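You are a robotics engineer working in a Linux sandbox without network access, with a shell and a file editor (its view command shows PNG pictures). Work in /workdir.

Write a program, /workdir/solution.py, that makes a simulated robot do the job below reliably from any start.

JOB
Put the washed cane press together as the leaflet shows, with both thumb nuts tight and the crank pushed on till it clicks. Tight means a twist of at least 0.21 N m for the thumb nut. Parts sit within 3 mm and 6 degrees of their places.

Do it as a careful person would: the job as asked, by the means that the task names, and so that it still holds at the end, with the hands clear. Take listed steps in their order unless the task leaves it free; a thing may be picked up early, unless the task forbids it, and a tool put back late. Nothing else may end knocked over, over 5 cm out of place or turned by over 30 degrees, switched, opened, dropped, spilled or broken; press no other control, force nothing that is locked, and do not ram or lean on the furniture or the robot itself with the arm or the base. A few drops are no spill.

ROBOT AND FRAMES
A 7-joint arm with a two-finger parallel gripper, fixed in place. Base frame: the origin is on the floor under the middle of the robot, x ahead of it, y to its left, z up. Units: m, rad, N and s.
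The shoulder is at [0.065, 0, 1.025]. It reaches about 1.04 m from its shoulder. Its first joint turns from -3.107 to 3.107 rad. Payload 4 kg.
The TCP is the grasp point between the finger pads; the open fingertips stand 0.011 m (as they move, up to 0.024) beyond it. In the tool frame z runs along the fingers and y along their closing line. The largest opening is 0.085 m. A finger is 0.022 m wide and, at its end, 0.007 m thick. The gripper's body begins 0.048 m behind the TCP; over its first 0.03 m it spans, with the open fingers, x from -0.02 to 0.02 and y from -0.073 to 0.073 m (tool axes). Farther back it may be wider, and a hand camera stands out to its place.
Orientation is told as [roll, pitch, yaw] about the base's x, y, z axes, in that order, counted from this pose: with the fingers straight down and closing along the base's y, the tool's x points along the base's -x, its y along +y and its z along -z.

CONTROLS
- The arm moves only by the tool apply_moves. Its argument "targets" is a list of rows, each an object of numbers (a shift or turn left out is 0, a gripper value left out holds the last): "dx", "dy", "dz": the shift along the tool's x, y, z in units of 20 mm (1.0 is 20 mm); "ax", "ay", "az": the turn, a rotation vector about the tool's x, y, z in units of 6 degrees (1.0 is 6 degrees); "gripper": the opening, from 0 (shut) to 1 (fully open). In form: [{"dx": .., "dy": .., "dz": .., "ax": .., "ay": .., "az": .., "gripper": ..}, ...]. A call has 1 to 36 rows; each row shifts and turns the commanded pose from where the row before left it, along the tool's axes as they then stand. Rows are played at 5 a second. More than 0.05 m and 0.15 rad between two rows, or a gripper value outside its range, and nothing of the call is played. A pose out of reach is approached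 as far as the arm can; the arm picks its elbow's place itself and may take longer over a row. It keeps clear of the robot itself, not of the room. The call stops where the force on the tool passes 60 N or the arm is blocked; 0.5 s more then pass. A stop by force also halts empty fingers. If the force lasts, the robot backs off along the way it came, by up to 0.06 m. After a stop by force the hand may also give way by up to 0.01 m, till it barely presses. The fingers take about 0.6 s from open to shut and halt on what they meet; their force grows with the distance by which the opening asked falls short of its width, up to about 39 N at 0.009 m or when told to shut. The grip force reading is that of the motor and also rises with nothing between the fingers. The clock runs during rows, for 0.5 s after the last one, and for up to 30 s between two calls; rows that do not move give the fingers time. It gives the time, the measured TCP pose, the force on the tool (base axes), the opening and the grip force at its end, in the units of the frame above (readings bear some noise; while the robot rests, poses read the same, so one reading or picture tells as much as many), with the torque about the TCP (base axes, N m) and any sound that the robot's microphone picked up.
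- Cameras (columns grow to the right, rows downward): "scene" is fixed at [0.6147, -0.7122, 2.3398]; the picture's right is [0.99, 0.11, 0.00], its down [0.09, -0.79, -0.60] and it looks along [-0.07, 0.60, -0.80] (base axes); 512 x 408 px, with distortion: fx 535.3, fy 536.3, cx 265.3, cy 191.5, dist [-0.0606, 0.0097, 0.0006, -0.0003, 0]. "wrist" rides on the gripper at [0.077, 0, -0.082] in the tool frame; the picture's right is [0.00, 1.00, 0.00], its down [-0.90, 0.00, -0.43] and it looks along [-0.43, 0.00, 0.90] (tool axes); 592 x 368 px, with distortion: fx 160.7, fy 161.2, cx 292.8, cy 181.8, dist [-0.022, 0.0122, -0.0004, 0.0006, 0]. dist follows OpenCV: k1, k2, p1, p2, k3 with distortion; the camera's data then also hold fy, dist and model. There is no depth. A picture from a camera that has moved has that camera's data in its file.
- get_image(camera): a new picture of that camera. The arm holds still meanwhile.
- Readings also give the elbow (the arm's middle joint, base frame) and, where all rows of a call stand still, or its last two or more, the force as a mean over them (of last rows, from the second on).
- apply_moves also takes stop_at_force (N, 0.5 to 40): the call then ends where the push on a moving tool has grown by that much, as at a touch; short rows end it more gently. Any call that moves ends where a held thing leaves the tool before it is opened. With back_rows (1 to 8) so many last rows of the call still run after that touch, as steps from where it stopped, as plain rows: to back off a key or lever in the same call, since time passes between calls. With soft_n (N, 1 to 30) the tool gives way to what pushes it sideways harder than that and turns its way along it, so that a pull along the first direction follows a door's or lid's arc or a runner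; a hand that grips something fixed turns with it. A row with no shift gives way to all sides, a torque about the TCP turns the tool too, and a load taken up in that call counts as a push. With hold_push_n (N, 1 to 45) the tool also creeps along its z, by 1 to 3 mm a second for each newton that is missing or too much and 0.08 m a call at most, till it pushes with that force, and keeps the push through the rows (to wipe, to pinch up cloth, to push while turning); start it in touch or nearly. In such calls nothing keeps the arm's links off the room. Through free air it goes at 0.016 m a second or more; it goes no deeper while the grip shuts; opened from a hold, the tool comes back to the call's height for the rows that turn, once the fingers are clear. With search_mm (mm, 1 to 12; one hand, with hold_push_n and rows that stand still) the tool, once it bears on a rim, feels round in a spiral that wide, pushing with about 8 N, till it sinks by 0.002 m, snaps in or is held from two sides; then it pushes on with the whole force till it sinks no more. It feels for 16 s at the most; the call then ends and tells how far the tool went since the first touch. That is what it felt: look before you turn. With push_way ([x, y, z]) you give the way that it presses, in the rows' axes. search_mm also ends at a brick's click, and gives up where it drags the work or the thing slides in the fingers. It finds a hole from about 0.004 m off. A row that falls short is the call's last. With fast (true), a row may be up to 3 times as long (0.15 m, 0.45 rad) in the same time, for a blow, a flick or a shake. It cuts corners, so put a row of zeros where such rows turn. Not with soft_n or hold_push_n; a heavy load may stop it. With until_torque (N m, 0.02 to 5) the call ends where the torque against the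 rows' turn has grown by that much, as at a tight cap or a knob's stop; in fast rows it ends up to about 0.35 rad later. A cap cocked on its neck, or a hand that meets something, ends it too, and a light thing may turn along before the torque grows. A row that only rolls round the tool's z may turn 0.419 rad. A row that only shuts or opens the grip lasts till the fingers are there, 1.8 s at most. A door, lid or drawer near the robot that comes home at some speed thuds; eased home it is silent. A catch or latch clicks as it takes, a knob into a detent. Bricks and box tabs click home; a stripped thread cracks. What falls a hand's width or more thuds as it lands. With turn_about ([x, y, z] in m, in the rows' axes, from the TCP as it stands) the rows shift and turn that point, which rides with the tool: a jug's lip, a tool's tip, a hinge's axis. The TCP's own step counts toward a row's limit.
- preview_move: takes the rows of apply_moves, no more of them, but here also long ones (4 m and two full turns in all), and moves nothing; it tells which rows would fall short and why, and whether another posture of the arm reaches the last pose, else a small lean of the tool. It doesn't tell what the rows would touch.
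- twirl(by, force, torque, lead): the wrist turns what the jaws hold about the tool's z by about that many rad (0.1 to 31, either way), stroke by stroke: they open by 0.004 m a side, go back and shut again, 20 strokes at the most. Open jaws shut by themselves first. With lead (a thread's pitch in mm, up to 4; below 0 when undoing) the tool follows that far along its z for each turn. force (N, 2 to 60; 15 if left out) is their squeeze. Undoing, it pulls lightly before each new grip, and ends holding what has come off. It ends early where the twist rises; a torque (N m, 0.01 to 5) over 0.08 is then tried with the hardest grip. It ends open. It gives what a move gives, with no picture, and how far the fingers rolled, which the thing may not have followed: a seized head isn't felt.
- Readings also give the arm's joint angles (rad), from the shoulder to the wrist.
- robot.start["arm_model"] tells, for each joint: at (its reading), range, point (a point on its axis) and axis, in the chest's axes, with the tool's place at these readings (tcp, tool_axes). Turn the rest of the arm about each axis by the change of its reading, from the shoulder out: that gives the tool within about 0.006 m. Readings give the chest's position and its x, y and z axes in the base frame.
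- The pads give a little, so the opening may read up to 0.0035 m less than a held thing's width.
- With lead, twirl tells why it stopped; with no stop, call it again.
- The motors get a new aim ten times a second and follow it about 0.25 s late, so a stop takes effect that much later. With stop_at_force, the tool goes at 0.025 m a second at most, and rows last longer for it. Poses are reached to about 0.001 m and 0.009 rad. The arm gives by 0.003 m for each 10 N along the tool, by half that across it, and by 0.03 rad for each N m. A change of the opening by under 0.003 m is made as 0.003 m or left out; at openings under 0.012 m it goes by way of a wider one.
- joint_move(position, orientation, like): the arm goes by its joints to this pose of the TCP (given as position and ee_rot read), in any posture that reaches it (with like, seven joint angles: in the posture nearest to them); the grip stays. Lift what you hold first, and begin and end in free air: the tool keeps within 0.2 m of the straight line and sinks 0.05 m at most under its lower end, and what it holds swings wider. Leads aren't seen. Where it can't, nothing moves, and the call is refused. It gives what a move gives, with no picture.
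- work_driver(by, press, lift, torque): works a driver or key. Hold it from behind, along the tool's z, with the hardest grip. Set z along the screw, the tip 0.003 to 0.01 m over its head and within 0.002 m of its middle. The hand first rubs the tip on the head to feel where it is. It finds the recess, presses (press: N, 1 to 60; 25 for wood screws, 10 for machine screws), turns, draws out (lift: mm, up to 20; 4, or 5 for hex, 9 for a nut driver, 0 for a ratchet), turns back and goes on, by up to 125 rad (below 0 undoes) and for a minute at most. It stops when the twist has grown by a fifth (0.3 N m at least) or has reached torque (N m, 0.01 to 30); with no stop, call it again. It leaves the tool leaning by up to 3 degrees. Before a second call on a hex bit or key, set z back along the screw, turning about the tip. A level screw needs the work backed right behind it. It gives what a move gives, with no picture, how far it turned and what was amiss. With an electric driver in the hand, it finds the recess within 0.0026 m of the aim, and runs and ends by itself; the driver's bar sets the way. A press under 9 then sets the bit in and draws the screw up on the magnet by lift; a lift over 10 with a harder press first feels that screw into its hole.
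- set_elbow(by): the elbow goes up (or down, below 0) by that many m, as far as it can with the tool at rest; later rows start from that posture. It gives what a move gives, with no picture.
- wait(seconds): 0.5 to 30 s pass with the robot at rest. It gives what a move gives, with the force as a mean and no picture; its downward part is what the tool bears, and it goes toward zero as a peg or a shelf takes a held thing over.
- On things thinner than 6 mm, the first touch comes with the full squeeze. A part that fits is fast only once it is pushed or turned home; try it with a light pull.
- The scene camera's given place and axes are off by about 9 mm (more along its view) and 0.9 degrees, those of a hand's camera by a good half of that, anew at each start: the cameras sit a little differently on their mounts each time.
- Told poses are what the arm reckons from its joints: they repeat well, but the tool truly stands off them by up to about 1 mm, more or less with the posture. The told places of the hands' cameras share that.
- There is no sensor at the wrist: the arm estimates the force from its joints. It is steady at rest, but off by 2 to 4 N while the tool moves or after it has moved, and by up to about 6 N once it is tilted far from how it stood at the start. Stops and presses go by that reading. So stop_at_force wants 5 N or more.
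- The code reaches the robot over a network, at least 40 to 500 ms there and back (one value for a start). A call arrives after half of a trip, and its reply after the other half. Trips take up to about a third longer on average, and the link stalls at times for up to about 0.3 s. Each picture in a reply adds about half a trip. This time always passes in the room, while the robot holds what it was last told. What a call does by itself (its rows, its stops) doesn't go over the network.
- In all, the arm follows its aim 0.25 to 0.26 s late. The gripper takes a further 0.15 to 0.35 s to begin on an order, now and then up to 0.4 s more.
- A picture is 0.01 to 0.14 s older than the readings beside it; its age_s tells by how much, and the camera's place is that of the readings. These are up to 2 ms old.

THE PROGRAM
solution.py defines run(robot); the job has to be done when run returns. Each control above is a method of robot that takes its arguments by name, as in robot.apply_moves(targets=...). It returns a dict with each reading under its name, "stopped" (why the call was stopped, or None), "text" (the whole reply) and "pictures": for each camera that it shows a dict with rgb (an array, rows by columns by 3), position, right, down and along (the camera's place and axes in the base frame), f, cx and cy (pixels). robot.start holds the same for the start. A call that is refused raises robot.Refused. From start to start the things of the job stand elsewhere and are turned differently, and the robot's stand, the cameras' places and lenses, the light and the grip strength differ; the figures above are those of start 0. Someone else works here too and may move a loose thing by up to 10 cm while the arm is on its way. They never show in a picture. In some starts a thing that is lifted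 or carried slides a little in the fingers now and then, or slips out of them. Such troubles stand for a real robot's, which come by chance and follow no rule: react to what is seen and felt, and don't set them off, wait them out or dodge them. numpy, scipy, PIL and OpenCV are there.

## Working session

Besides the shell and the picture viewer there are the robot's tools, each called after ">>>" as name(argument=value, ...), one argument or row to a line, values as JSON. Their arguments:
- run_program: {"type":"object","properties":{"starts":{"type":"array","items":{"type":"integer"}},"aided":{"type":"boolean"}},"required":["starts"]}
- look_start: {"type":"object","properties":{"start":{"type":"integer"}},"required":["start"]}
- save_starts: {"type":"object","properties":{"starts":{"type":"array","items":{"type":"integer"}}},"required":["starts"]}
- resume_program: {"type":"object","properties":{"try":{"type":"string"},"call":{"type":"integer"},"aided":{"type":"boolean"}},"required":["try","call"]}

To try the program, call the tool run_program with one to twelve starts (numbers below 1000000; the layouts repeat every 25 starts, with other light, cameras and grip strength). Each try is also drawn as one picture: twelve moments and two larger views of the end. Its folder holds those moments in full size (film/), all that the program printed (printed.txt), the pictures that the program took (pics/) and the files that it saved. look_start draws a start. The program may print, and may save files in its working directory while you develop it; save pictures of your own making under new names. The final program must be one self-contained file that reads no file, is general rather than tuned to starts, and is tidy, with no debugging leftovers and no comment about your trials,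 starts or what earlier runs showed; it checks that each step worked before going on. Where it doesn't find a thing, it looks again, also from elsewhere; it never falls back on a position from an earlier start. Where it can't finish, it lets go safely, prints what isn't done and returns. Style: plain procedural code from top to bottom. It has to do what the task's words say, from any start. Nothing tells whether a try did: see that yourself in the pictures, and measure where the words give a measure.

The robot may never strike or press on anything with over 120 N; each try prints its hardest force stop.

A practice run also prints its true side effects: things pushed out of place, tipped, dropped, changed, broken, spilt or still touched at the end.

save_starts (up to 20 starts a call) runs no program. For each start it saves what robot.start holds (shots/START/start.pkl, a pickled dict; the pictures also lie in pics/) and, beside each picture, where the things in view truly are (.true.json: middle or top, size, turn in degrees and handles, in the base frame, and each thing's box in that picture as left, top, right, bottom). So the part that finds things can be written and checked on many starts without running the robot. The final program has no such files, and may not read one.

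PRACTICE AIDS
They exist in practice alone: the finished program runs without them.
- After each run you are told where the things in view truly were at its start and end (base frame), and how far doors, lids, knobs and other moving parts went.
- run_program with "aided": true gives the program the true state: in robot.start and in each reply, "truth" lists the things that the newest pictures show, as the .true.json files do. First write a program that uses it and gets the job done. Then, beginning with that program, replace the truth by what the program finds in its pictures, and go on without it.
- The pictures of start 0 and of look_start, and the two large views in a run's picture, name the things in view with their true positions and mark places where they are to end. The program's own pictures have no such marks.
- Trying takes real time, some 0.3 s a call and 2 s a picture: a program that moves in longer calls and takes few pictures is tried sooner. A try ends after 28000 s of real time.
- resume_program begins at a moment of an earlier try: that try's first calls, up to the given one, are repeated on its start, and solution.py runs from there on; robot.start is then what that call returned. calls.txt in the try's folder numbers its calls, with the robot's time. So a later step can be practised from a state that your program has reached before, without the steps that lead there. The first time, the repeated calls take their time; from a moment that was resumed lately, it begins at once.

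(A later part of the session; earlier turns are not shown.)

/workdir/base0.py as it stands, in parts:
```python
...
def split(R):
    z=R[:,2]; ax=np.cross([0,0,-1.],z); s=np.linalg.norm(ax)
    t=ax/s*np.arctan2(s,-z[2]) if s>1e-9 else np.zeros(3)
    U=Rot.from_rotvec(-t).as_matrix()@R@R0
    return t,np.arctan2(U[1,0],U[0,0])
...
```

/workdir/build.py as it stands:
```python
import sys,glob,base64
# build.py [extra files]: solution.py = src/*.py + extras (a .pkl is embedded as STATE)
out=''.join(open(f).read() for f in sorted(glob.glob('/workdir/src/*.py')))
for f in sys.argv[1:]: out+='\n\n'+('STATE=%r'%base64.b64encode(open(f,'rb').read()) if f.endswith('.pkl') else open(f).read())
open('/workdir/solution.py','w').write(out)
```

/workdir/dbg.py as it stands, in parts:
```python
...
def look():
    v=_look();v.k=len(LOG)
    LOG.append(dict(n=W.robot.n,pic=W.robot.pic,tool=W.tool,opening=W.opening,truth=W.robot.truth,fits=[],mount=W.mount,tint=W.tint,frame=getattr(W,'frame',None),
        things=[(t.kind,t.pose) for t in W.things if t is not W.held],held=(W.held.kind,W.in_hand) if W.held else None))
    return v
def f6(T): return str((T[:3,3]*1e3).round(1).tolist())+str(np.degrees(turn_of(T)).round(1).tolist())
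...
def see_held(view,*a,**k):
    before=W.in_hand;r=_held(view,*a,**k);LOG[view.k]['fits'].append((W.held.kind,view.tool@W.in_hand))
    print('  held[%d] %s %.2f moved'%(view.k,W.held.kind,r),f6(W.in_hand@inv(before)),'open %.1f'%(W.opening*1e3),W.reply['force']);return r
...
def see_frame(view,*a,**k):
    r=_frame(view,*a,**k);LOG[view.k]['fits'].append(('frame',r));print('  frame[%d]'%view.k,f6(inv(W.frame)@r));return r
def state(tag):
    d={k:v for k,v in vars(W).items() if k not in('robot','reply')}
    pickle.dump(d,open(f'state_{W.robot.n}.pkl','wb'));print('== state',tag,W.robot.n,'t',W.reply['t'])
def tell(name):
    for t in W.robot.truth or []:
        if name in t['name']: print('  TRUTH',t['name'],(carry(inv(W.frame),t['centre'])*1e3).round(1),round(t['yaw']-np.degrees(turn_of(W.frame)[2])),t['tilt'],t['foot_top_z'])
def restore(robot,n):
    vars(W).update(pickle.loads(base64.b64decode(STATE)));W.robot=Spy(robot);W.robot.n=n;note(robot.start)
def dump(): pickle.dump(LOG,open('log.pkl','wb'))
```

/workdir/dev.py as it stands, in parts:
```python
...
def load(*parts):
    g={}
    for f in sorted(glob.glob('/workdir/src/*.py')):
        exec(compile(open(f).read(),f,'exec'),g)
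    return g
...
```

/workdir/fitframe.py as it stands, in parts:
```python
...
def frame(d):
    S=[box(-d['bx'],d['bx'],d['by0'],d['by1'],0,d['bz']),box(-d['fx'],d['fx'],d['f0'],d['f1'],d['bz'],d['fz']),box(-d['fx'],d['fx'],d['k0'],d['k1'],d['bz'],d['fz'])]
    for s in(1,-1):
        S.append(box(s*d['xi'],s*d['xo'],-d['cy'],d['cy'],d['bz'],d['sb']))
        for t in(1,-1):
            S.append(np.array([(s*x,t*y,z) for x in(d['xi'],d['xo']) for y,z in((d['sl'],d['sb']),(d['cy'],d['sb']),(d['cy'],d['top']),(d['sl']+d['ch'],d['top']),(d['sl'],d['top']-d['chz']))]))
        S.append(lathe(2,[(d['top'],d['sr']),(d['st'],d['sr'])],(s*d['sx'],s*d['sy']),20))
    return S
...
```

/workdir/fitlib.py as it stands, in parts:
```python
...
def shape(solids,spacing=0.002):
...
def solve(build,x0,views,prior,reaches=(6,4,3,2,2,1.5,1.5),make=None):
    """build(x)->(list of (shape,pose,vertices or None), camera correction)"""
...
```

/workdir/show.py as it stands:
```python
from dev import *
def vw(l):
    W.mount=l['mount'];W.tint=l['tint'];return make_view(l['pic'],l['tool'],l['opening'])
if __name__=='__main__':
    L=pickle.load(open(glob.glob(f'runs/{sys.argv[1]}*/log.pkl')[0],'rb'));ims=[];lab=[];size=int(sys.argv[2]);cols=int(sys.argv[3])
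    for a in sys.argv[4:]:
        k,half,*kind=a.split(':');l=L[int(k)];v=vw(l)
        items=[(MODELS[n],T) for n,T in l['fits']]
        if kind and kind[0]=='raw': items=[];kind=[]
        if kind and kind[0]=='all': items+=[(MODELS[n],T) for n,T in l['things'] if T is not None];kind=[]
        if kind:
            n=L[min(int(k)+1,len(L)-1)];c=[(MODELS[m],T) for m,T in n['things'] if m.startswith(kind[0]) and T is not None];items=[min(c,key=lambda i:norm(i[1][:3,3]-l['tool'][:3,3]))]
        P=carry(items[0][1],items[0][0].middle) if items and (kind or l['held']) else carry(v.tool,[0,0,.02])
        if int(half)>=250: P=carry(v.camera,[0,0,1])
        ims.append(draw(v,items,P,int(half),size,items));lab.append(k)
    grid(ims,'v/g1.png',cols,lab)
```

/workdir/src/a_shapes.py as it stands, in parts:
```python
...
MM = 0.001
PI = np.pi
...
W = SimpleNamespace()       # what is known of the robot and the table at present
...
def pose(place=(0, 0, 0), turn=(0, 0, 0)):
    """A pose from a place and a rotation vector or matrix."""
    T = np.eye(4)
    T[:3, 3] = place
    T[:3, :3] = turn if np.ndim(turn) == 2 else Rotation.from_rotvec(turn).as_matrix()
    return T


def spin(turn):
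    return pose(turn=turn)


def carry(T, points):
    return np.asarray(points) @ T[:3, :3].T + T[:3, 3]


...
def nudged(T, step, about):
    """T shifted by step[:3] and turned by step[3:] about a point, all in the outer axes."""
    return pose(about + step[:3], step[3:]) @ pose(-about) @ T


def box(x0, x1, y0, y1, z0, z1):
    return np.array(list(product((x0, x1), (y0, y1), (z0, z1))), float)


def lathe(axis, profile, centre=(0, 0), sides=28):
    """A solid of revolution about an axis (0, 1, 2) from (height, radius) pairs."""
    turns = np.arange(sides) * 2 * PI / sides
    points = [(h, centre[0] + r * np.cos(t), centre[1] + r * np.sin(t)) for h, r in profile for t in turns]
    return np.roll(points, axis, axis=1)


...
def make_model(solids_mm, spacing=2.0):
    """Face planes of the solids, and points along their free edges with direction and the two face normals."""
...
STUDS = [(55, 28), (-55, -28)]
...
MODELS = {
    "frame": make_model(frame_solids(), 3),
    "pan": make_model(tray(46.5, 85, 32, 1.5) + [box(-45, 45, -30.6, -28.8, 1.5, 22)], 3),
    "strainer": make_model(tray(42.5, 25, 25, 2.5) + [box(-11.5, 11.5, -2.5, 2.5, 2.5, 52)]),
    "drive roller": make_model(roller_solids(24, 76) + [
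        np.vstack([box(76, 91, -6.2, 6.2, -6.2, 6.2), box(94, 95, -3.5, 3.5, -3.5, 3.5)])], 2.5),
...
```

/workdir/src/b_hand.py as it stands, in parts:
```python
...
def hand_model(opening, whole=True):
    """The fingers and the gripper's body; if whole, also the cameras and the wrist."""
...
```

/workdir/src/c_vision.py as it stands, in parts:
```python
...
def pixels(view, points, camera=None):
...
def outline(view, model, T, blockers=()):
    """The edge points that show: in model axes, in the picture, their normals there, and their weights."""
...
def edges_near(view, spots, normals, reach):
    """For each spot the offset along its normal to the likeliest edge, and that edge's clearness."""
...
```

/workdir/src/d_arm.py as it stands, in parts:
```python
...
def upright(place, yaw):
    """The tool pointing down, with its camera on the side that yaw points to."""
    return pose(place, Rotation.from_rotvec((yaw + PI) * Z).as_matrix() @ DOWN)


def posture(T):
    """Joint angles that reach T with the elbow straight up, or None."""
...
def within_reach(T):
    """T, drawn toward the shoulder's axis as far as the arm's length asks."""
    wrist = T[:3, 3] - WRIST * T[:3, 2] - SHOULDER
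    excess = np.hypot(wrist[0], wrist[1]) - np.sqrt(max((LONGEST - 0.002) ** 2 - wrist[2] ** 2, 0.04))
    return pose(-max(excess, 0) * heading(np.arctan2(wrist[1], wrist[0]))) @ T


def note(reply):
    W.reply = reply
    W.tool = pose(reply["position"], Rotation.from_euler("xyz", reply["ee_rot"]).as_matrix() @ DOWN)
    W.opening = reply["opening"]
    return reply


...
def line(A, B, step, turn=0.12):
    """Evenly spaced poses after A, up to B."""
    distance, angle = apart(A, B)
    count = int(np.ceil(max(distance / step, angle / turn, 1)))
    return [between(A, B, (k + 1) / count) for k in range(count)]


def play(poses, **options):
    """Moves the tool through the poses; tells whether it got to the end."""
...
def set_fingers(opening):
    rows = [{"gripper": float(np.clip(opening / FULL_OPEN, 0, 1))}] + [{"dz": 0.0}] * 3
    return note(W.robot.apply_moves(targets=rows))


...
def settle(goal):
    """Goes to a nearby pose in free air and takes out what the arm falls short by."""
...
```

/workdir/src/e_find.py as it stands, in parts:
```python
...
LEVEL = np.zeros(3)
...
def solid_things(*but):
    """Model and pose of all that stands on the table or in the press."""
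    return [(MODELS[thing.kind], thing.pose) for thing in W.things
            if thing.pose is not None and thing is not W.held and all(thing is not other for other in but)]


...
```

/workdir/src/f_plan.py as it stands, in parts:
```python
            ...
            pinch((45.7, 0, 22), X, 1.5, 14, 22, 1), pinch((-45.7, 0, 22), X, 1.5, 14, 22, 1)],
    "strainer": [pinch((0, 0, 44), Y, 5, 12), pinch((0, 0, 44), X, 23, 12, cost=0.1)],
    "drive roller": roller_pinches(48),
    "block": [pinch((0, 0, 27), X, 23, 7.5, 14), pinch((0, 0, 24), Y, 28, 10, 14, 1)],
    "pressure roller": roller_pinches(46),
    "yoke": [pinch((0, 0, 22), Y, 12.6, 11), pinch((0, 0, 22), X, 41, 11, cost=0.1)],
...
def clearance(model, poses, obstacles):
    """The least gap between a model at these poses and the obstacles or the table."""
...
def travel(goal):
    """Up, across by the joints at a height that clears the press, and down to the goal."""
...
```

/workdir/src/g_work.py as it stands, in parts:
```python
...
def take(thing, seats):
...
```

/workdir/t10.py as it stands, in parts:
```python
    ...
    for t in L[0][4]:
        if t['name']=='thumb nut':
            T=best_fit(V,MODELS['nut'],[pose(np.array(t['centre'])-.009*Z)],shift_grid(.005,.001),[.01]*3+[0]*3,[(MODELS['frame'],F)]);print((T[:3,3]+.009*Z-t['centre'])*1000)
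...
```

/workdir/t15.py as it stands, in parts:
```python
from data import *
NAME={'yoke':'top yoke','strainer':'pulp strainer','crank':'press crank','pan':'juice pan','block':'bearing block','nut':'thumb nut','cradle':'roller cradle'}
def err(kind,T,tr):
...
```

View /workdir/v/g1.png

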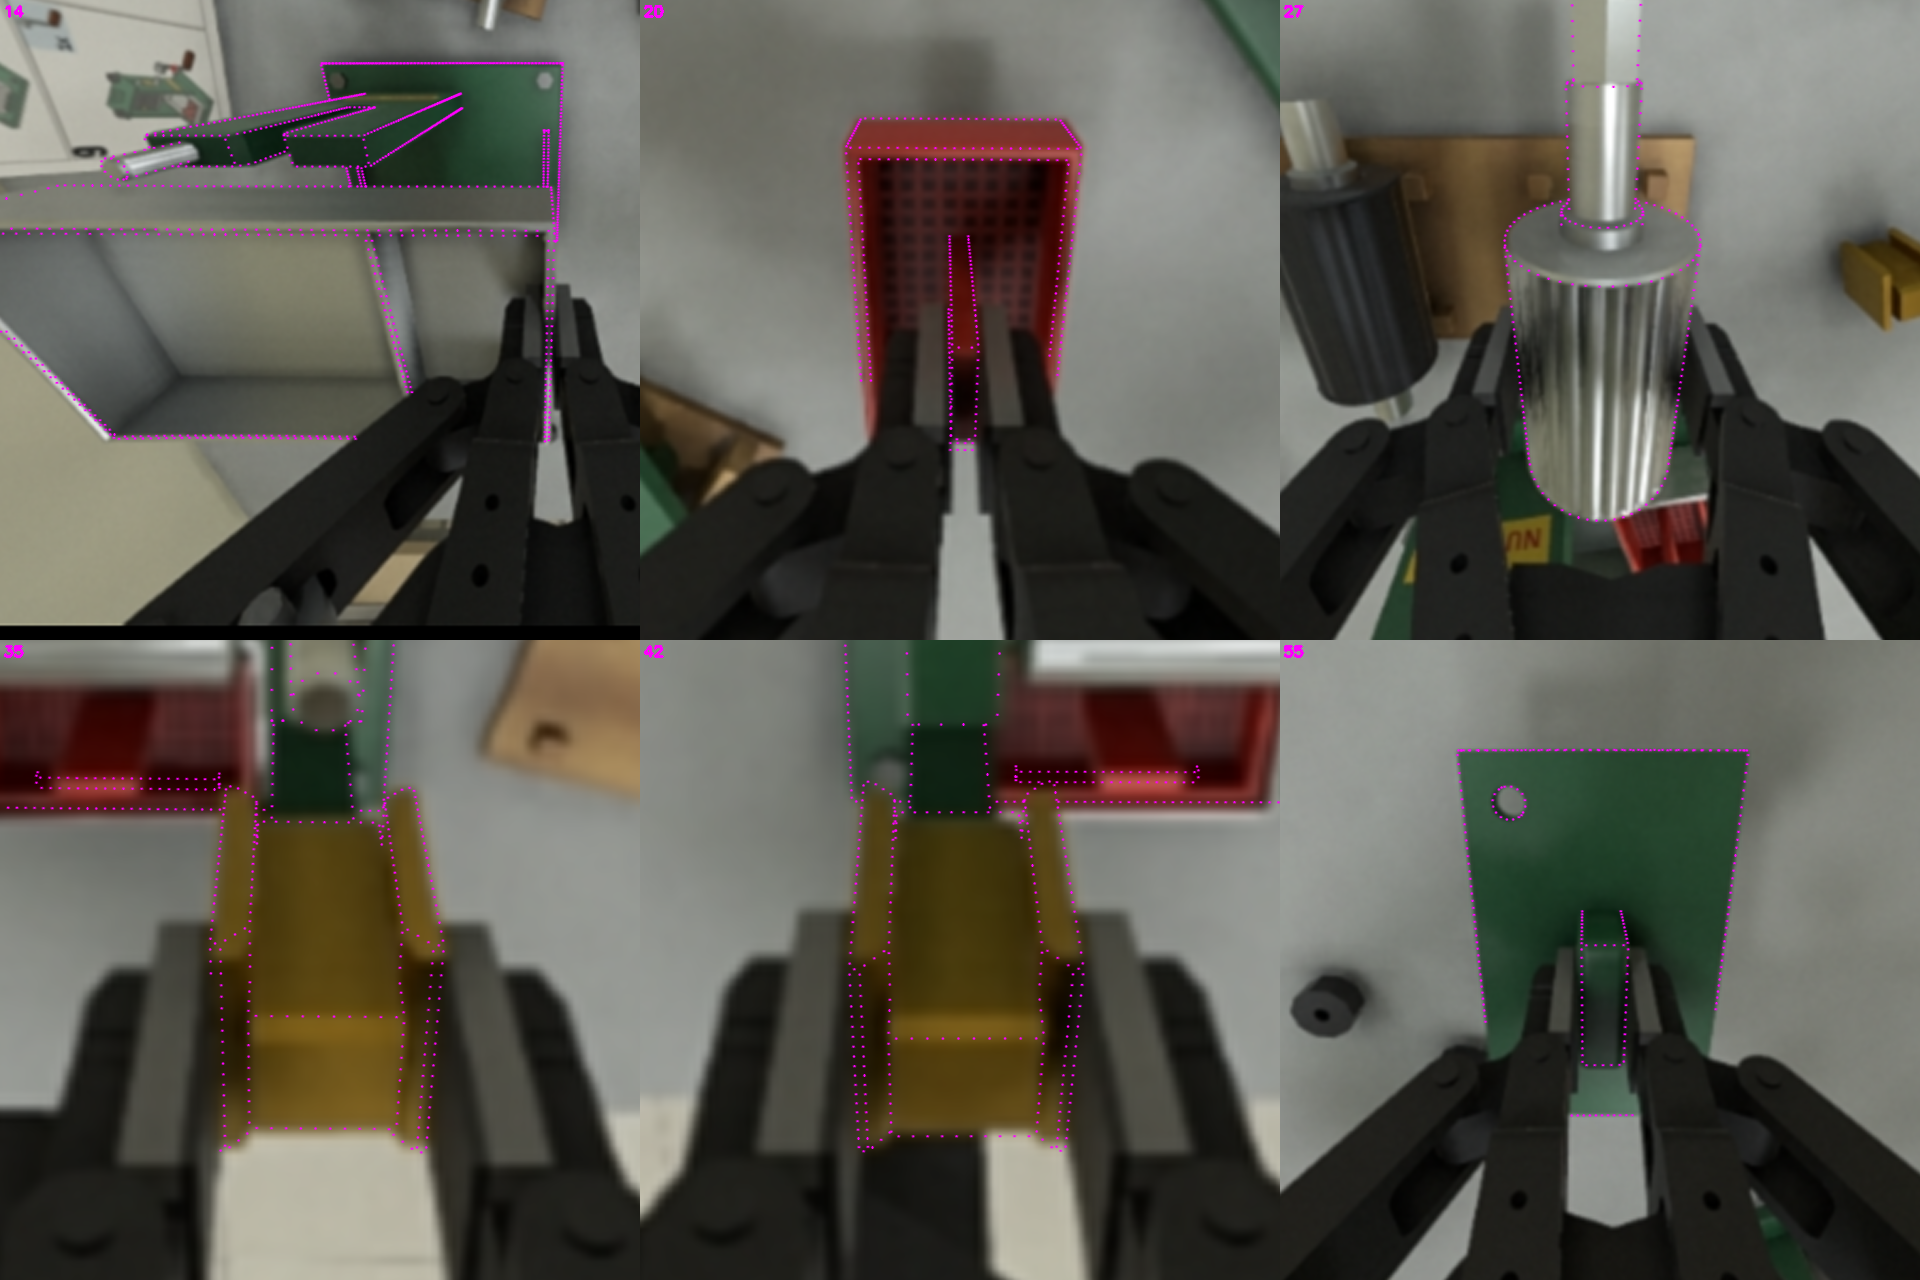

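```bash
cd /workdir; cat > fitshape.py <<'E'
from show import *
from scipy.spatial import cKDTree
def shapefit(make,p0,groups,names,fixed=(),reach=(2.5,2,1.5,1.5,1.5),slack=(.001,.001,.0007,.01,.01,.02)):
    """groups: [views,T,blockers]; joint shape+pose fit"""
    p=np.array(p0,float);names=names.split();G=len(groups);T0=[g[1] for g in groups];xs=np.zeros((G,6))
    for r in reach:
        m=make(p);ms=[make(p+.02*e) for e in np.eye(len(p))];trees=[cKDTree(k.points) for k in ms];J=[];res=[];wt=[]
        for gi,(vs,_,bl) in enumerate(groups):
            ab=carry(T0[gi],m.middle);T=nudged(T0[gi],xs[gi],ab)
            for v in vs:
                pts,uv,n,w=outline(v,m,T,bl)
                if len(pts)==0: continue
                off,cl=edges_near(v,uv,n,r);A=np.zeros((len(pts),len(p)+6*G))
                for c,(k,tr) in enumerate(zip(ms,trees)):
                    j=tr.query(pts)[1];d=k.points[j]-pts;d-=k.along[j]*(d*k.along[j]).sum(1)[:,None]
                    A[:,c]=((pixels(v,carry(T,pts+d))-uv)*n).sum(1)/.02*(norm(d,axis=1)<1e-4)
                for c in range(6): A[:,len(p)+6*gi+c]=((pixels(v,carry(nudged(T0[gi],xs[gi]+1e-5*np.eye(6)[c],ab),pts))-uv)*n).sum(1)/1e-5
                J.append(A);res.append(off);wt.append(w*cl/4)
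        J=np.vstack(J);res=np.concatenate(res);wt=np.concatenate(wt);st=np.zeros(J.shape[1])
        pri=np.r_[[1e6 if n in fixed else .3 for n in names],np.tile(1/np.square(slack),G)];cur=np.r_[p-p0,xs.ravel()]
        for _ in range(6):
            t=J.T*(wt/(1+((res-J@st)/(.3*r))**2));st=np.linalg.solve(t@J+np.diag(pri),t@res-pri*cur)
        p+=st[:len(p)];xs+=st[len(p):].reshape(G,6)
    print(dict(zip(names,p.round(2).tolist())));return p
NAME={'yoke':'top yoke','strainer':'pulp strainer','crank':'press crank','pan':'juice pan','block':'bearing block','nut':'thumb nut','cradle':'roller cradle'}
def groups_of(L,kind,ks):
    out=[]
    for k in ks:
        l=L[k];v=vw(l);m=MODELS[kind];n=L[min(k+1,len(L)-1)]
        c=[T for a,T in l['fits'] if a==kind] or [T for a,T in n['things']+l['things'] if a==kind and T is not None]
        T=min(c,key=lambda T:norm(T[:3,3]-l['tool'][:3,3]));ts=[t for t in l['truth'] if t['name']==NAME.get(kind,kind)]
        t=min(ts,key=lambda t:norm(t['centre']-carry(T,m.middle)));T=pose(t['centre']-carry(T,m.middle))@T
        out.append([[v],T,[(MODELS[a],P) for a,P in l['things'] if P is not None and a!=kind]])
    return out
if __name__=='__main__':
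    L=pickle.load(open('runs/010_start1/log.pkl','rb'))
    def tr(x,y,h,w,f): return [box(-x,x,-y,y,0,f),box(-x,w-x,-y,y,f,h),box(x-w,x,-y,y,f,h),box(w-x,x-w,-y,w-y,f,h),box(w-x,x-w,y-w,y,f,h)]
    shapefit(lambda p:make_model(tr(*p[:4],3.5)+[box(p[3]-p[0],p[0]-p[3],p[4],p[5],3.5,p[6])],3),[46.5,85,32,3,-30,-27,22],groups_of(L,'pan',[11,12,13,14,15,16,17]),'x y h w d0 d1 dh')
    shapefit(lambda p:make_model(tr(*p[:4],3)+[box(-p[4],p[4],-p[5],p[5],3,p[6])]),[42.5,25,25,3,11.5,3,52],groups_of(L,'strainer',[18,19,20,21,22,24]),'x y h w fx fy fh')
    def blk(p):
        xo,xi,fy,f0,c,cy,cc,ch,cx=p;h=37
        fl=[(xo,f0),(xo,h-f0),(cx,h-f0),(xi,h-f0-c),(xi,f0+c),(cx,f0)]
        return make_model([[(x*s,y,z) for y in(-fy,fy) for x,z in fl] for s in(1,-1)]+[[(x,s*y,z) for x in(-xi,xi) for s in(1,-1) for y,z in((cc,0),(cy,ch),(cy,h-ch),(cc,h))]],1.5)
    shapefit(blk,[11.5,7.5,14,2.5,3,7.8,6,2.5,10.5],groups_of(L,'block',[32,33,34,35,36,39,40,41,42,43]),'xo xi fy f0 c cy cc ch cx')
    shapefit(lambda p:make_model([box(-p[0],p[0],-p[1],p[1],0,p[2]),box(-p[3],p[3],-p[4],p[4],p[2],p[5]),box(50,60,-7.3,7.3,-22,0),box(-60,-50,-7.3,7.3,-22,0)]+[lathe(2,[(p[2],p[6]),(p[2]+.2,p[6])],st,16) for st in STUDS],2.5),[70,42,8,20.5,7,32.5,5],groups_of(L,'yoke',[53,54,55,56,57,58,59]),'x y h fx fy fh r')
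    shapefit(lambda p:make_model([lathe(0,[(-p[0],p[1]),(p[0],p[1])]),lathe(0,[(-p[2],p[3]),(p[2],p[3])],sides=16),lathe(0,[(-p[4],p[5]),(p[4],p[5])],sides=16)],2.5),[41,24,47,10,68,8],groups_of(L,'pressure roller',[46,47,48,49,50,51,52]),'bx br cx cr ax ar')
E
python fitshape.py
cat > ex7.py <<'E'
def S(x,y,z,turn=LEVEL): return pose(np.array([x,y,z])*MM,turn)
def run(robot):
  try:
    restore(robot,287)
    for p,turn in (((150,0,150),-.9*Y*0),((175,0,135),.55*Y),((150,-40,150),.3*Y)):
        T=W.frame@pose(np.array(p)*MM)@spin(turn)@upright([0,0,0],0)
        print(posture(T),clearance(hand_model(.085),[T],solid_things()))
        if posture(T) is None: continue
        travel(T);set_fingers(.085);look()
    for n,h in enumerate([h for h in W.things if h.kind=='nut'][:1]):
        grip,seat=take(h,[W.frame@S(*STUDS[n],206,a*Z) for a in np.arange(12)*PI/6]);state('held nut')
        seat=inv(W.frame)@seat
        travel(within_reach(pose(.03*Z)@W.frame@seat@inv(W.in_hand)))
        for _ in range(2):
            view=look();see_held(view);frame=see_frame(view);goal=frame@seat@inv(W.in_hand);settle(pose(.021*Z)@goal)
        look();tell('nut');state('over stud')
        play(line(W.tool,goal,.001),stop_at_force=6);print('  end',f6(inv(frame)@W.tool@W.in_hand),W.reply['force'])
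        look();tell('nut');state('on stud')
        for k in range(3):
            r=note(W.robot.twirl(by=6.28,force=15,torque=.3,lead=1.25));print(r['text']);print('  end',f6(inv(frame)@W.tool@W.in_hand));look();tell('nut')
  finally: dump()
E
python build.py runs/010_start1/state_287.pkl dbg.py ex7.py
```

```text
{'x': 46.06, 'y': 85.03, 'h': 30.68, 'w': 2.27, 'd0': -29.88, 'd1': -27.83, 'dh': 21.21}
{'x': 41.78, 'y': 25.14, 'h': 22.62, 'w': 2.82, 'fx': 10.68, 'fy': 2.77, 'fh': 52.67}
{'xo': 11.41, 'xi': 7.6, 'fy': 13.96, 'f0': 4.0, 'c': 3.36, 'cy': 8.26, 'cc': 6.96, 'ch': 1.73, 'cx': 8.54}
{'x': 70.07, 'y': 41.94, 'h': 6.7, 'fx': 21.53, 'fy': 6.77, 'fh': 31.59, 'r': 4.97}
{'bx': 40.37, 'br': 23.99, 'cx': 47.77, 'cr': 10.32, 'ax': 67.99, 'ar': 8.02}
```

>>> resume_program(
  try="010_start1",
  call=287,
  aided=true,
)

```text
start 1: the program ran to its end; ended at 511 s after 52 calls; force stops 0; side effects: none; picture: runs/011_start1/film.png
truly, at the start (base frame, m): juice pan middle [0.281, 0.4, 0.756], turned 114.0 degrees; pulp strainer middle [0.408, 0.521, 0.766], turned -178.0 degrees; drive roller middle [0.599, 0.192, 0.773], turned 88.0 degrees; bearing block middle [0.569, 0.039, 0.758], turned -158.0 degrees; bearing block middle [0.48, 0.146, 0.758], turned -130.0 degrees; pressure roller middle [0.673, 0.25, 0.773], turned 39.0 degrees; top yoke middle [0.274, 0.692, 0.771], turned -72.0 degrees; thumb nut middle [0.159, 0.587, 0.749], turned -44.0 degrees; thumb nut middle [0.236, 0.558, 0.749], turned -118.0 degrees; press crank middle [0.727, 0.036, 0.753], turned 74.0 degrees
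truly, at the end (base frame, m): juice pan middle [0.511, 0.368, 0.768], turned -45.0 degrees; pulp strainer middle [0.471, 0.33, 0.782], turned 135.0 degrees; drive roller middle [0.54, 0.378, 0.855], turned 45.0 degrees; bearing block middle [0.491, 0.428, 0.881], turned -45.0 degrees; bearing block middle [0.57, 0.35, 0.881], turned -45.0 degrees; pressure roller middle [0.53, 0.389, 0.908], turned -142.0 degrees; top yoke middle [0.53, 0.389, 0.945], turned 136.0 degrees; thumb nut middle [0.604, 0.466, 0.749], turned -155.0 degrees; thumb nut middle [0.236, 0.558, 0.749], turned -118.0 degrees; press crank middle [0.727, 0.036, 0.753], turned 74.0 degrees; roller cradle middle [0.631, 0.226, 0.749], turned -60.0 degrees; leaflet middle [0.854, 0.389, 0.873], turned -58.0 degrees
RUTH thumb nut [-327.8  -88.9    9.1] -73 0 [0.74, 0.758]
== state on stud 330 t 479.6
  #331 twirl {'by': 6.28, 'force': 15, 'torque': 0.3, 'lead': 1.25} STOP the grip shut on nothing [0.1, 0.4, 0.2] {'heard': 'thud', 'fingers rolled': 3.142, 'strokes': 2}
t: 502.8
position: [0.5917, 0.373, 0.989]
ee_rot: [-0.003, 0.05, -2.365]
force: [0.1, 0.4, 0.2]
mean force: [0.09, 0.41, 0.14]
wrist_torque: [0.04, -0.2, -0.06]
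opening: 0.0
grasp_force: 33.3
joint angles: [0.599, 0.864, -0.012, 0.707, -0.003, 1.522, 0.169]
elbow: [0.3271, 0.1761, 1.2981]
chest position: [0.0001, 0.0001, 1.0248]
chest axes: [[1.0, 0.0, 0.0], [0.0, 1.0, 0.0], [0.0, 0.0, 1.0]]
heard: thud
fingers rolled: 3.142
strokes: 2
stopped: the grip shut on nothing
  end [54.3, 28.7, 216.8][-0.0, -0.3, -0.2]
  TRUTH thumb nut [ -2.7 106.6   9.1] -110 180 [0.74, 0.758]
  TRUTH thumb nut [-327.8  -88.9    9.1] -73 0 [0.74, 0.758]
  #334 twirl {'by': 6.28, 'force': 15, 'torque': 0.3, 'lead': 1.25} STOP the jaws are shut, and hold nothing [0.0, 0.4, 0.0] {'fingers rolled': 0.0, 'strokes': 0}
t: 506.1
position: [0.5917, 0.373, 0.989]
ee_rot: [-0.003, 0.05, -2.365]
force: [0.0, 0.4, 0.0]
mean force: [0.12, 0.37, 0.06]
wrist_torque: [0.03, -0.23, -0.06]
opening: 0.0
grasp_force: 33.2
joint angles: [0.599, 0.864, -0.012, 0.707, -0.003, 1.522, 0.169]
elbow: [0.3271, 0.1761, 1.2981]
chest position: [0.0001, 0.0001, 1.0248]
chest axes: [[1.0, 0.0, 0.0], [0.0, 1.0, 0.0], [0.0, 0.0, 1.0]]
fingers rolled: 0.0
strokes: 0
stopped: the jaws are shut, and hold nothing
  end [54.3, 28.7, 216.8][-0.0, -0.3, -0.2]
  TRUTH thumb nut [ -2.7 106.6   9.1] -110 180 [0.74, 0.758]
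  TRUTH thumb nut [-327.8  -88.9    9.1] -73 0 [0.74, 0.758]
  #337 twirl {'by': 6.28, 'force': 15, 'torque': 0.3, 'lead': 1.25} STOP the jaws are shut, and hold nothing [0.2, 0.3, 0.0] {'fingers rolled': 0.0, 'strokes': 0}
t: 509.4
position: [0.5917, 0.373, 0.989]
ee_rot: [-0.003, 0.05, -2.365]
force: [0.2, 0.3, 0.0]
mean force: [0.14, 0.35, 0.07]
wrist_torque: [0.05, -0.19, -0.06]
opening: 0.0
grasp_force: 33.4
joint angles: [0.599, 0.864, -0.012, 0.707, -0.003, 1.522, 0.169]
elbow: [0.3271, 0.1761, 1.2981]
chest position: [0.0001, 0.0001, 1.0248]
chest axes: [[1.0, 0.0, 0.0], [0.0, 1.0, 0.0], [0.0, 0.0, 1.0]]
fingers rolled: 0.0
strokes: 0
stopped: the jaws are shut, and hold nothing
  end [54.3, 28.7, 216.8][-0.0, -0.3, -0.2]
  TRUTH thumb nut [ -2.7 106.6   9.1] -110 180 [0.74, 0.758]
  TRUTH thumb nut [-327.8  -88.9    9.1] -73 0 [0.74, 0.758]
```

```bash
cd /workdir; ls; wc -l src/*; cat runs/011_start1/printed.txt | tail -60; cat ex7.py
```

```text
a.txt
b.txt
base0.py
build.py
cal.pkl
cal2.pkl
cal3.pkl
data.py
dbg.py
dev.py
ex1.py
ex2.py
ex3.py
ex4.py
ex5.py
ex6.py
ex7.py
fitframe.py
fitlib.py
fitparts.py
fitshape.py
frames_scene.pkl
mont.py
parts.py
pics
runs
shots
show.py
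solution.py
src
start0
t1.py
t10.py
t11.py
t12.py
t13.py
t14.py
t15.py
t16.py
t17.py
t18.py
t2.py
t3.py
t4.py
t5.py
t6.py
t7.py
t8.py
t9.py
v
view.py
  178 src/a_shapes.py
   40 src/b_hand.py
  214 src/c_vision.py
  111 src/d_arm.py
  153 src/e_find.py
  132 src/f_plan.py
  135 src/g_work.py
  963 total
  TRUTH thumb nut [-327.8  -88.9    9.1] -73 0 [0.74, 0.758]
== state on stud 330 t 479.6
  #331 twirl {'by': 6.28, 'force': 15, 'torque': 0.3, 'lead': 1.25} STOP the grip shut on nothing [0.1, 0.4, 0.2] {'heard': 'thud', 'fingers rolled': 3.142, 'strokes': 2}
t: 502.8
position: [0.5917, 0.373, 0.989]
ee_rot: [-0.003, 0.05, -2.365]
force: [0.1, 0.4, 0.2]
mean force: [0.09, 0.41, 0.14]
wrist_torque: [0.04, -0.2, -0.06]
opening: 0.0
grasp_force: 33.3
joint angles: [0.599, 0.864, -0.012, 0.707, -0.003, 1.522, 0.169]
elbow: [0.3271, 0.1761, 1.2981]
chest position: [0.0001, 0.0001, 1.0248]
chest axes: [[1.0, 0.0, 0.0], [0.0, 1.0, 0.0], [0.0, 0.0, 1.0]]
heard: thud
fingers rolled: 3.142
strokes: 2
stopped: the grip shut on nothing
  end [54.3, 28.7, 216.8][-0.0, -0.3, -0.2]
  TRUTH thumb nut [ -2.7 106.6   9.1] -110 180 [0.74, 0.758]
  TRUTH thumb nut [-327.8  -88.9    9.1] -73 0 [0.74, 0.758]
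  #334 twirl {'by': 6.28, 'force': 15, 'torque': 0.3, 'lead': 1.25} STOP the jaws are shut, and hold nothing [0.0, 0.4, 0.0] {'fingers rolled': 0.0, 'strokes': 0}
t: 506.1
position: [0.5917, 0.373, 0.989]
ee_rot: [-0.003, 0.05, -2.365]
force: [0.0, 0.4, 0.0]
mean force: [0.12, 0.37, 0.06]
wrist_torque: [0.03, -0.23, -0.06]
opening: 0.0
grasp_force: 33.2
joint angles: [0.599, 0.864, -0.012, 0.707, -0.003, 1.522, 0.169]
elbow: [0.3271, 0.1761, 1.2981]
chest position: [0.0001, 0.0001, 1.0248]
chest axes: [[1.0, 0.0, 0.0], [0.0, 1.0, 0.0], [0.0, 0.0, 1.0]]
fingers rolled: 0.0
strokes: 0
stopped: the jaws are shut, and hold nothing
  end [54.3, 28.7, 216.8][-0.0, -0.3, -0.2]
  TRUTH thumb nut [ -2.7 106.6   9.1] -110 180 [0.74, 0.758]
  TRUTH thumb nut [-327.8  -88.9    9.1] -73 0 [0.74, 0.758]
  #337 twirl {'by': 6.28, 'force': 15, 'torque': 0.3, 'lead': 1.25} STOP the jaws are shut, and hold nothing [0.2, 0.3, 0.0] {'fingers rolled': 0.0, 'strokes': 0}
t: 509.4
position: [0.5917, 0.373, 0.989]
ee_rot: [-0.003, 0.05, -2.365]
force: [0.2, 0.3, 0.0]
mean force: [0.14, 0.35, 0.07]
wrist_torque: [0.05, -0.19, -0.06]
opening: 0.0
grasp_force: 33.4
joint angles: [0.599, 0.864, -0.012, 0.707, -0.003, 1.522, 0.169]
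elbow: [0.3271, 0.1761, 1.2981]
chest position: [0.0001, 0.0001, 1.0248]
chest axes: [[1.0, 0.0, 0.0], [0.0, 1.0, 0.0], [0.0, 0.0, 1.0]]
fingers rolled: 0.0
strokes: 0
stopped: the jaws are shut, and hold nothing
  end [54.3, 28.7, 216.8][-0.0, -0.3, -0.2]
  TRUTH thumb nut [ -2.7 106.6   9.1] -110 180 [0.74, 0.758]
  TRUTH thumb nut [-327.8  -88.9    9.1] -73 0 [0.74, 0.758]
def S(x,y,z,turn=LEVEL): return pose(np.array([x,y,z])*MM,turn)
def run(robot):
  try:
    restore(robot,287)
    for p,turn in (((150,0,150),-.9*Y*0),((175,0,135),.55*Y),((150,-40,150),.3*Y)):
        T=W.frame@pose(np.array(p)*MM)@spin(turn)@upright([0,0,0],0)
        print(posture(T),clearance(hand_model(.085),[T],solid_things()))
        if posture(T) is None: continue
        travel(T);set_fingers(.085);look()
    for n,h in enumerate([h for h in W.things if h.kind=='nut'][:1]):
        grip,seat=take(h,[W.frame@S(*STUDS[n],206,a*Z) for a in np.arange(12)*PI/6]);state('held nut')
        seat=inv(W.frame)@seat
        travel(within_reach(pose(.03*Z)@W.frame@seat@inv(W.in_hand)))
        for _ in range(2):
            view=look();see_held(view);frame=see_frame(view);goal=frame@seat@inv(W.in_hand);settle(pose(.021*Z)@goal)
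        look();tell('nut');state('over stud')
        play(line(W.tool,goal,.001),stop_at_force=6);print('  end',f6(inv(frame)@W.tool@W.in_hand),W.reply['force'])
        look();tell('nut');state('on stud')
        for k in range(3):
            r=note(W.robot.twirl(by=6.28,force=15,torque=.3,lead=1.25));print(r['text']);print('  end',f6(inv(frame)@W.tool@W.in_hand));look();tell('nut')
  finally: dump()
```

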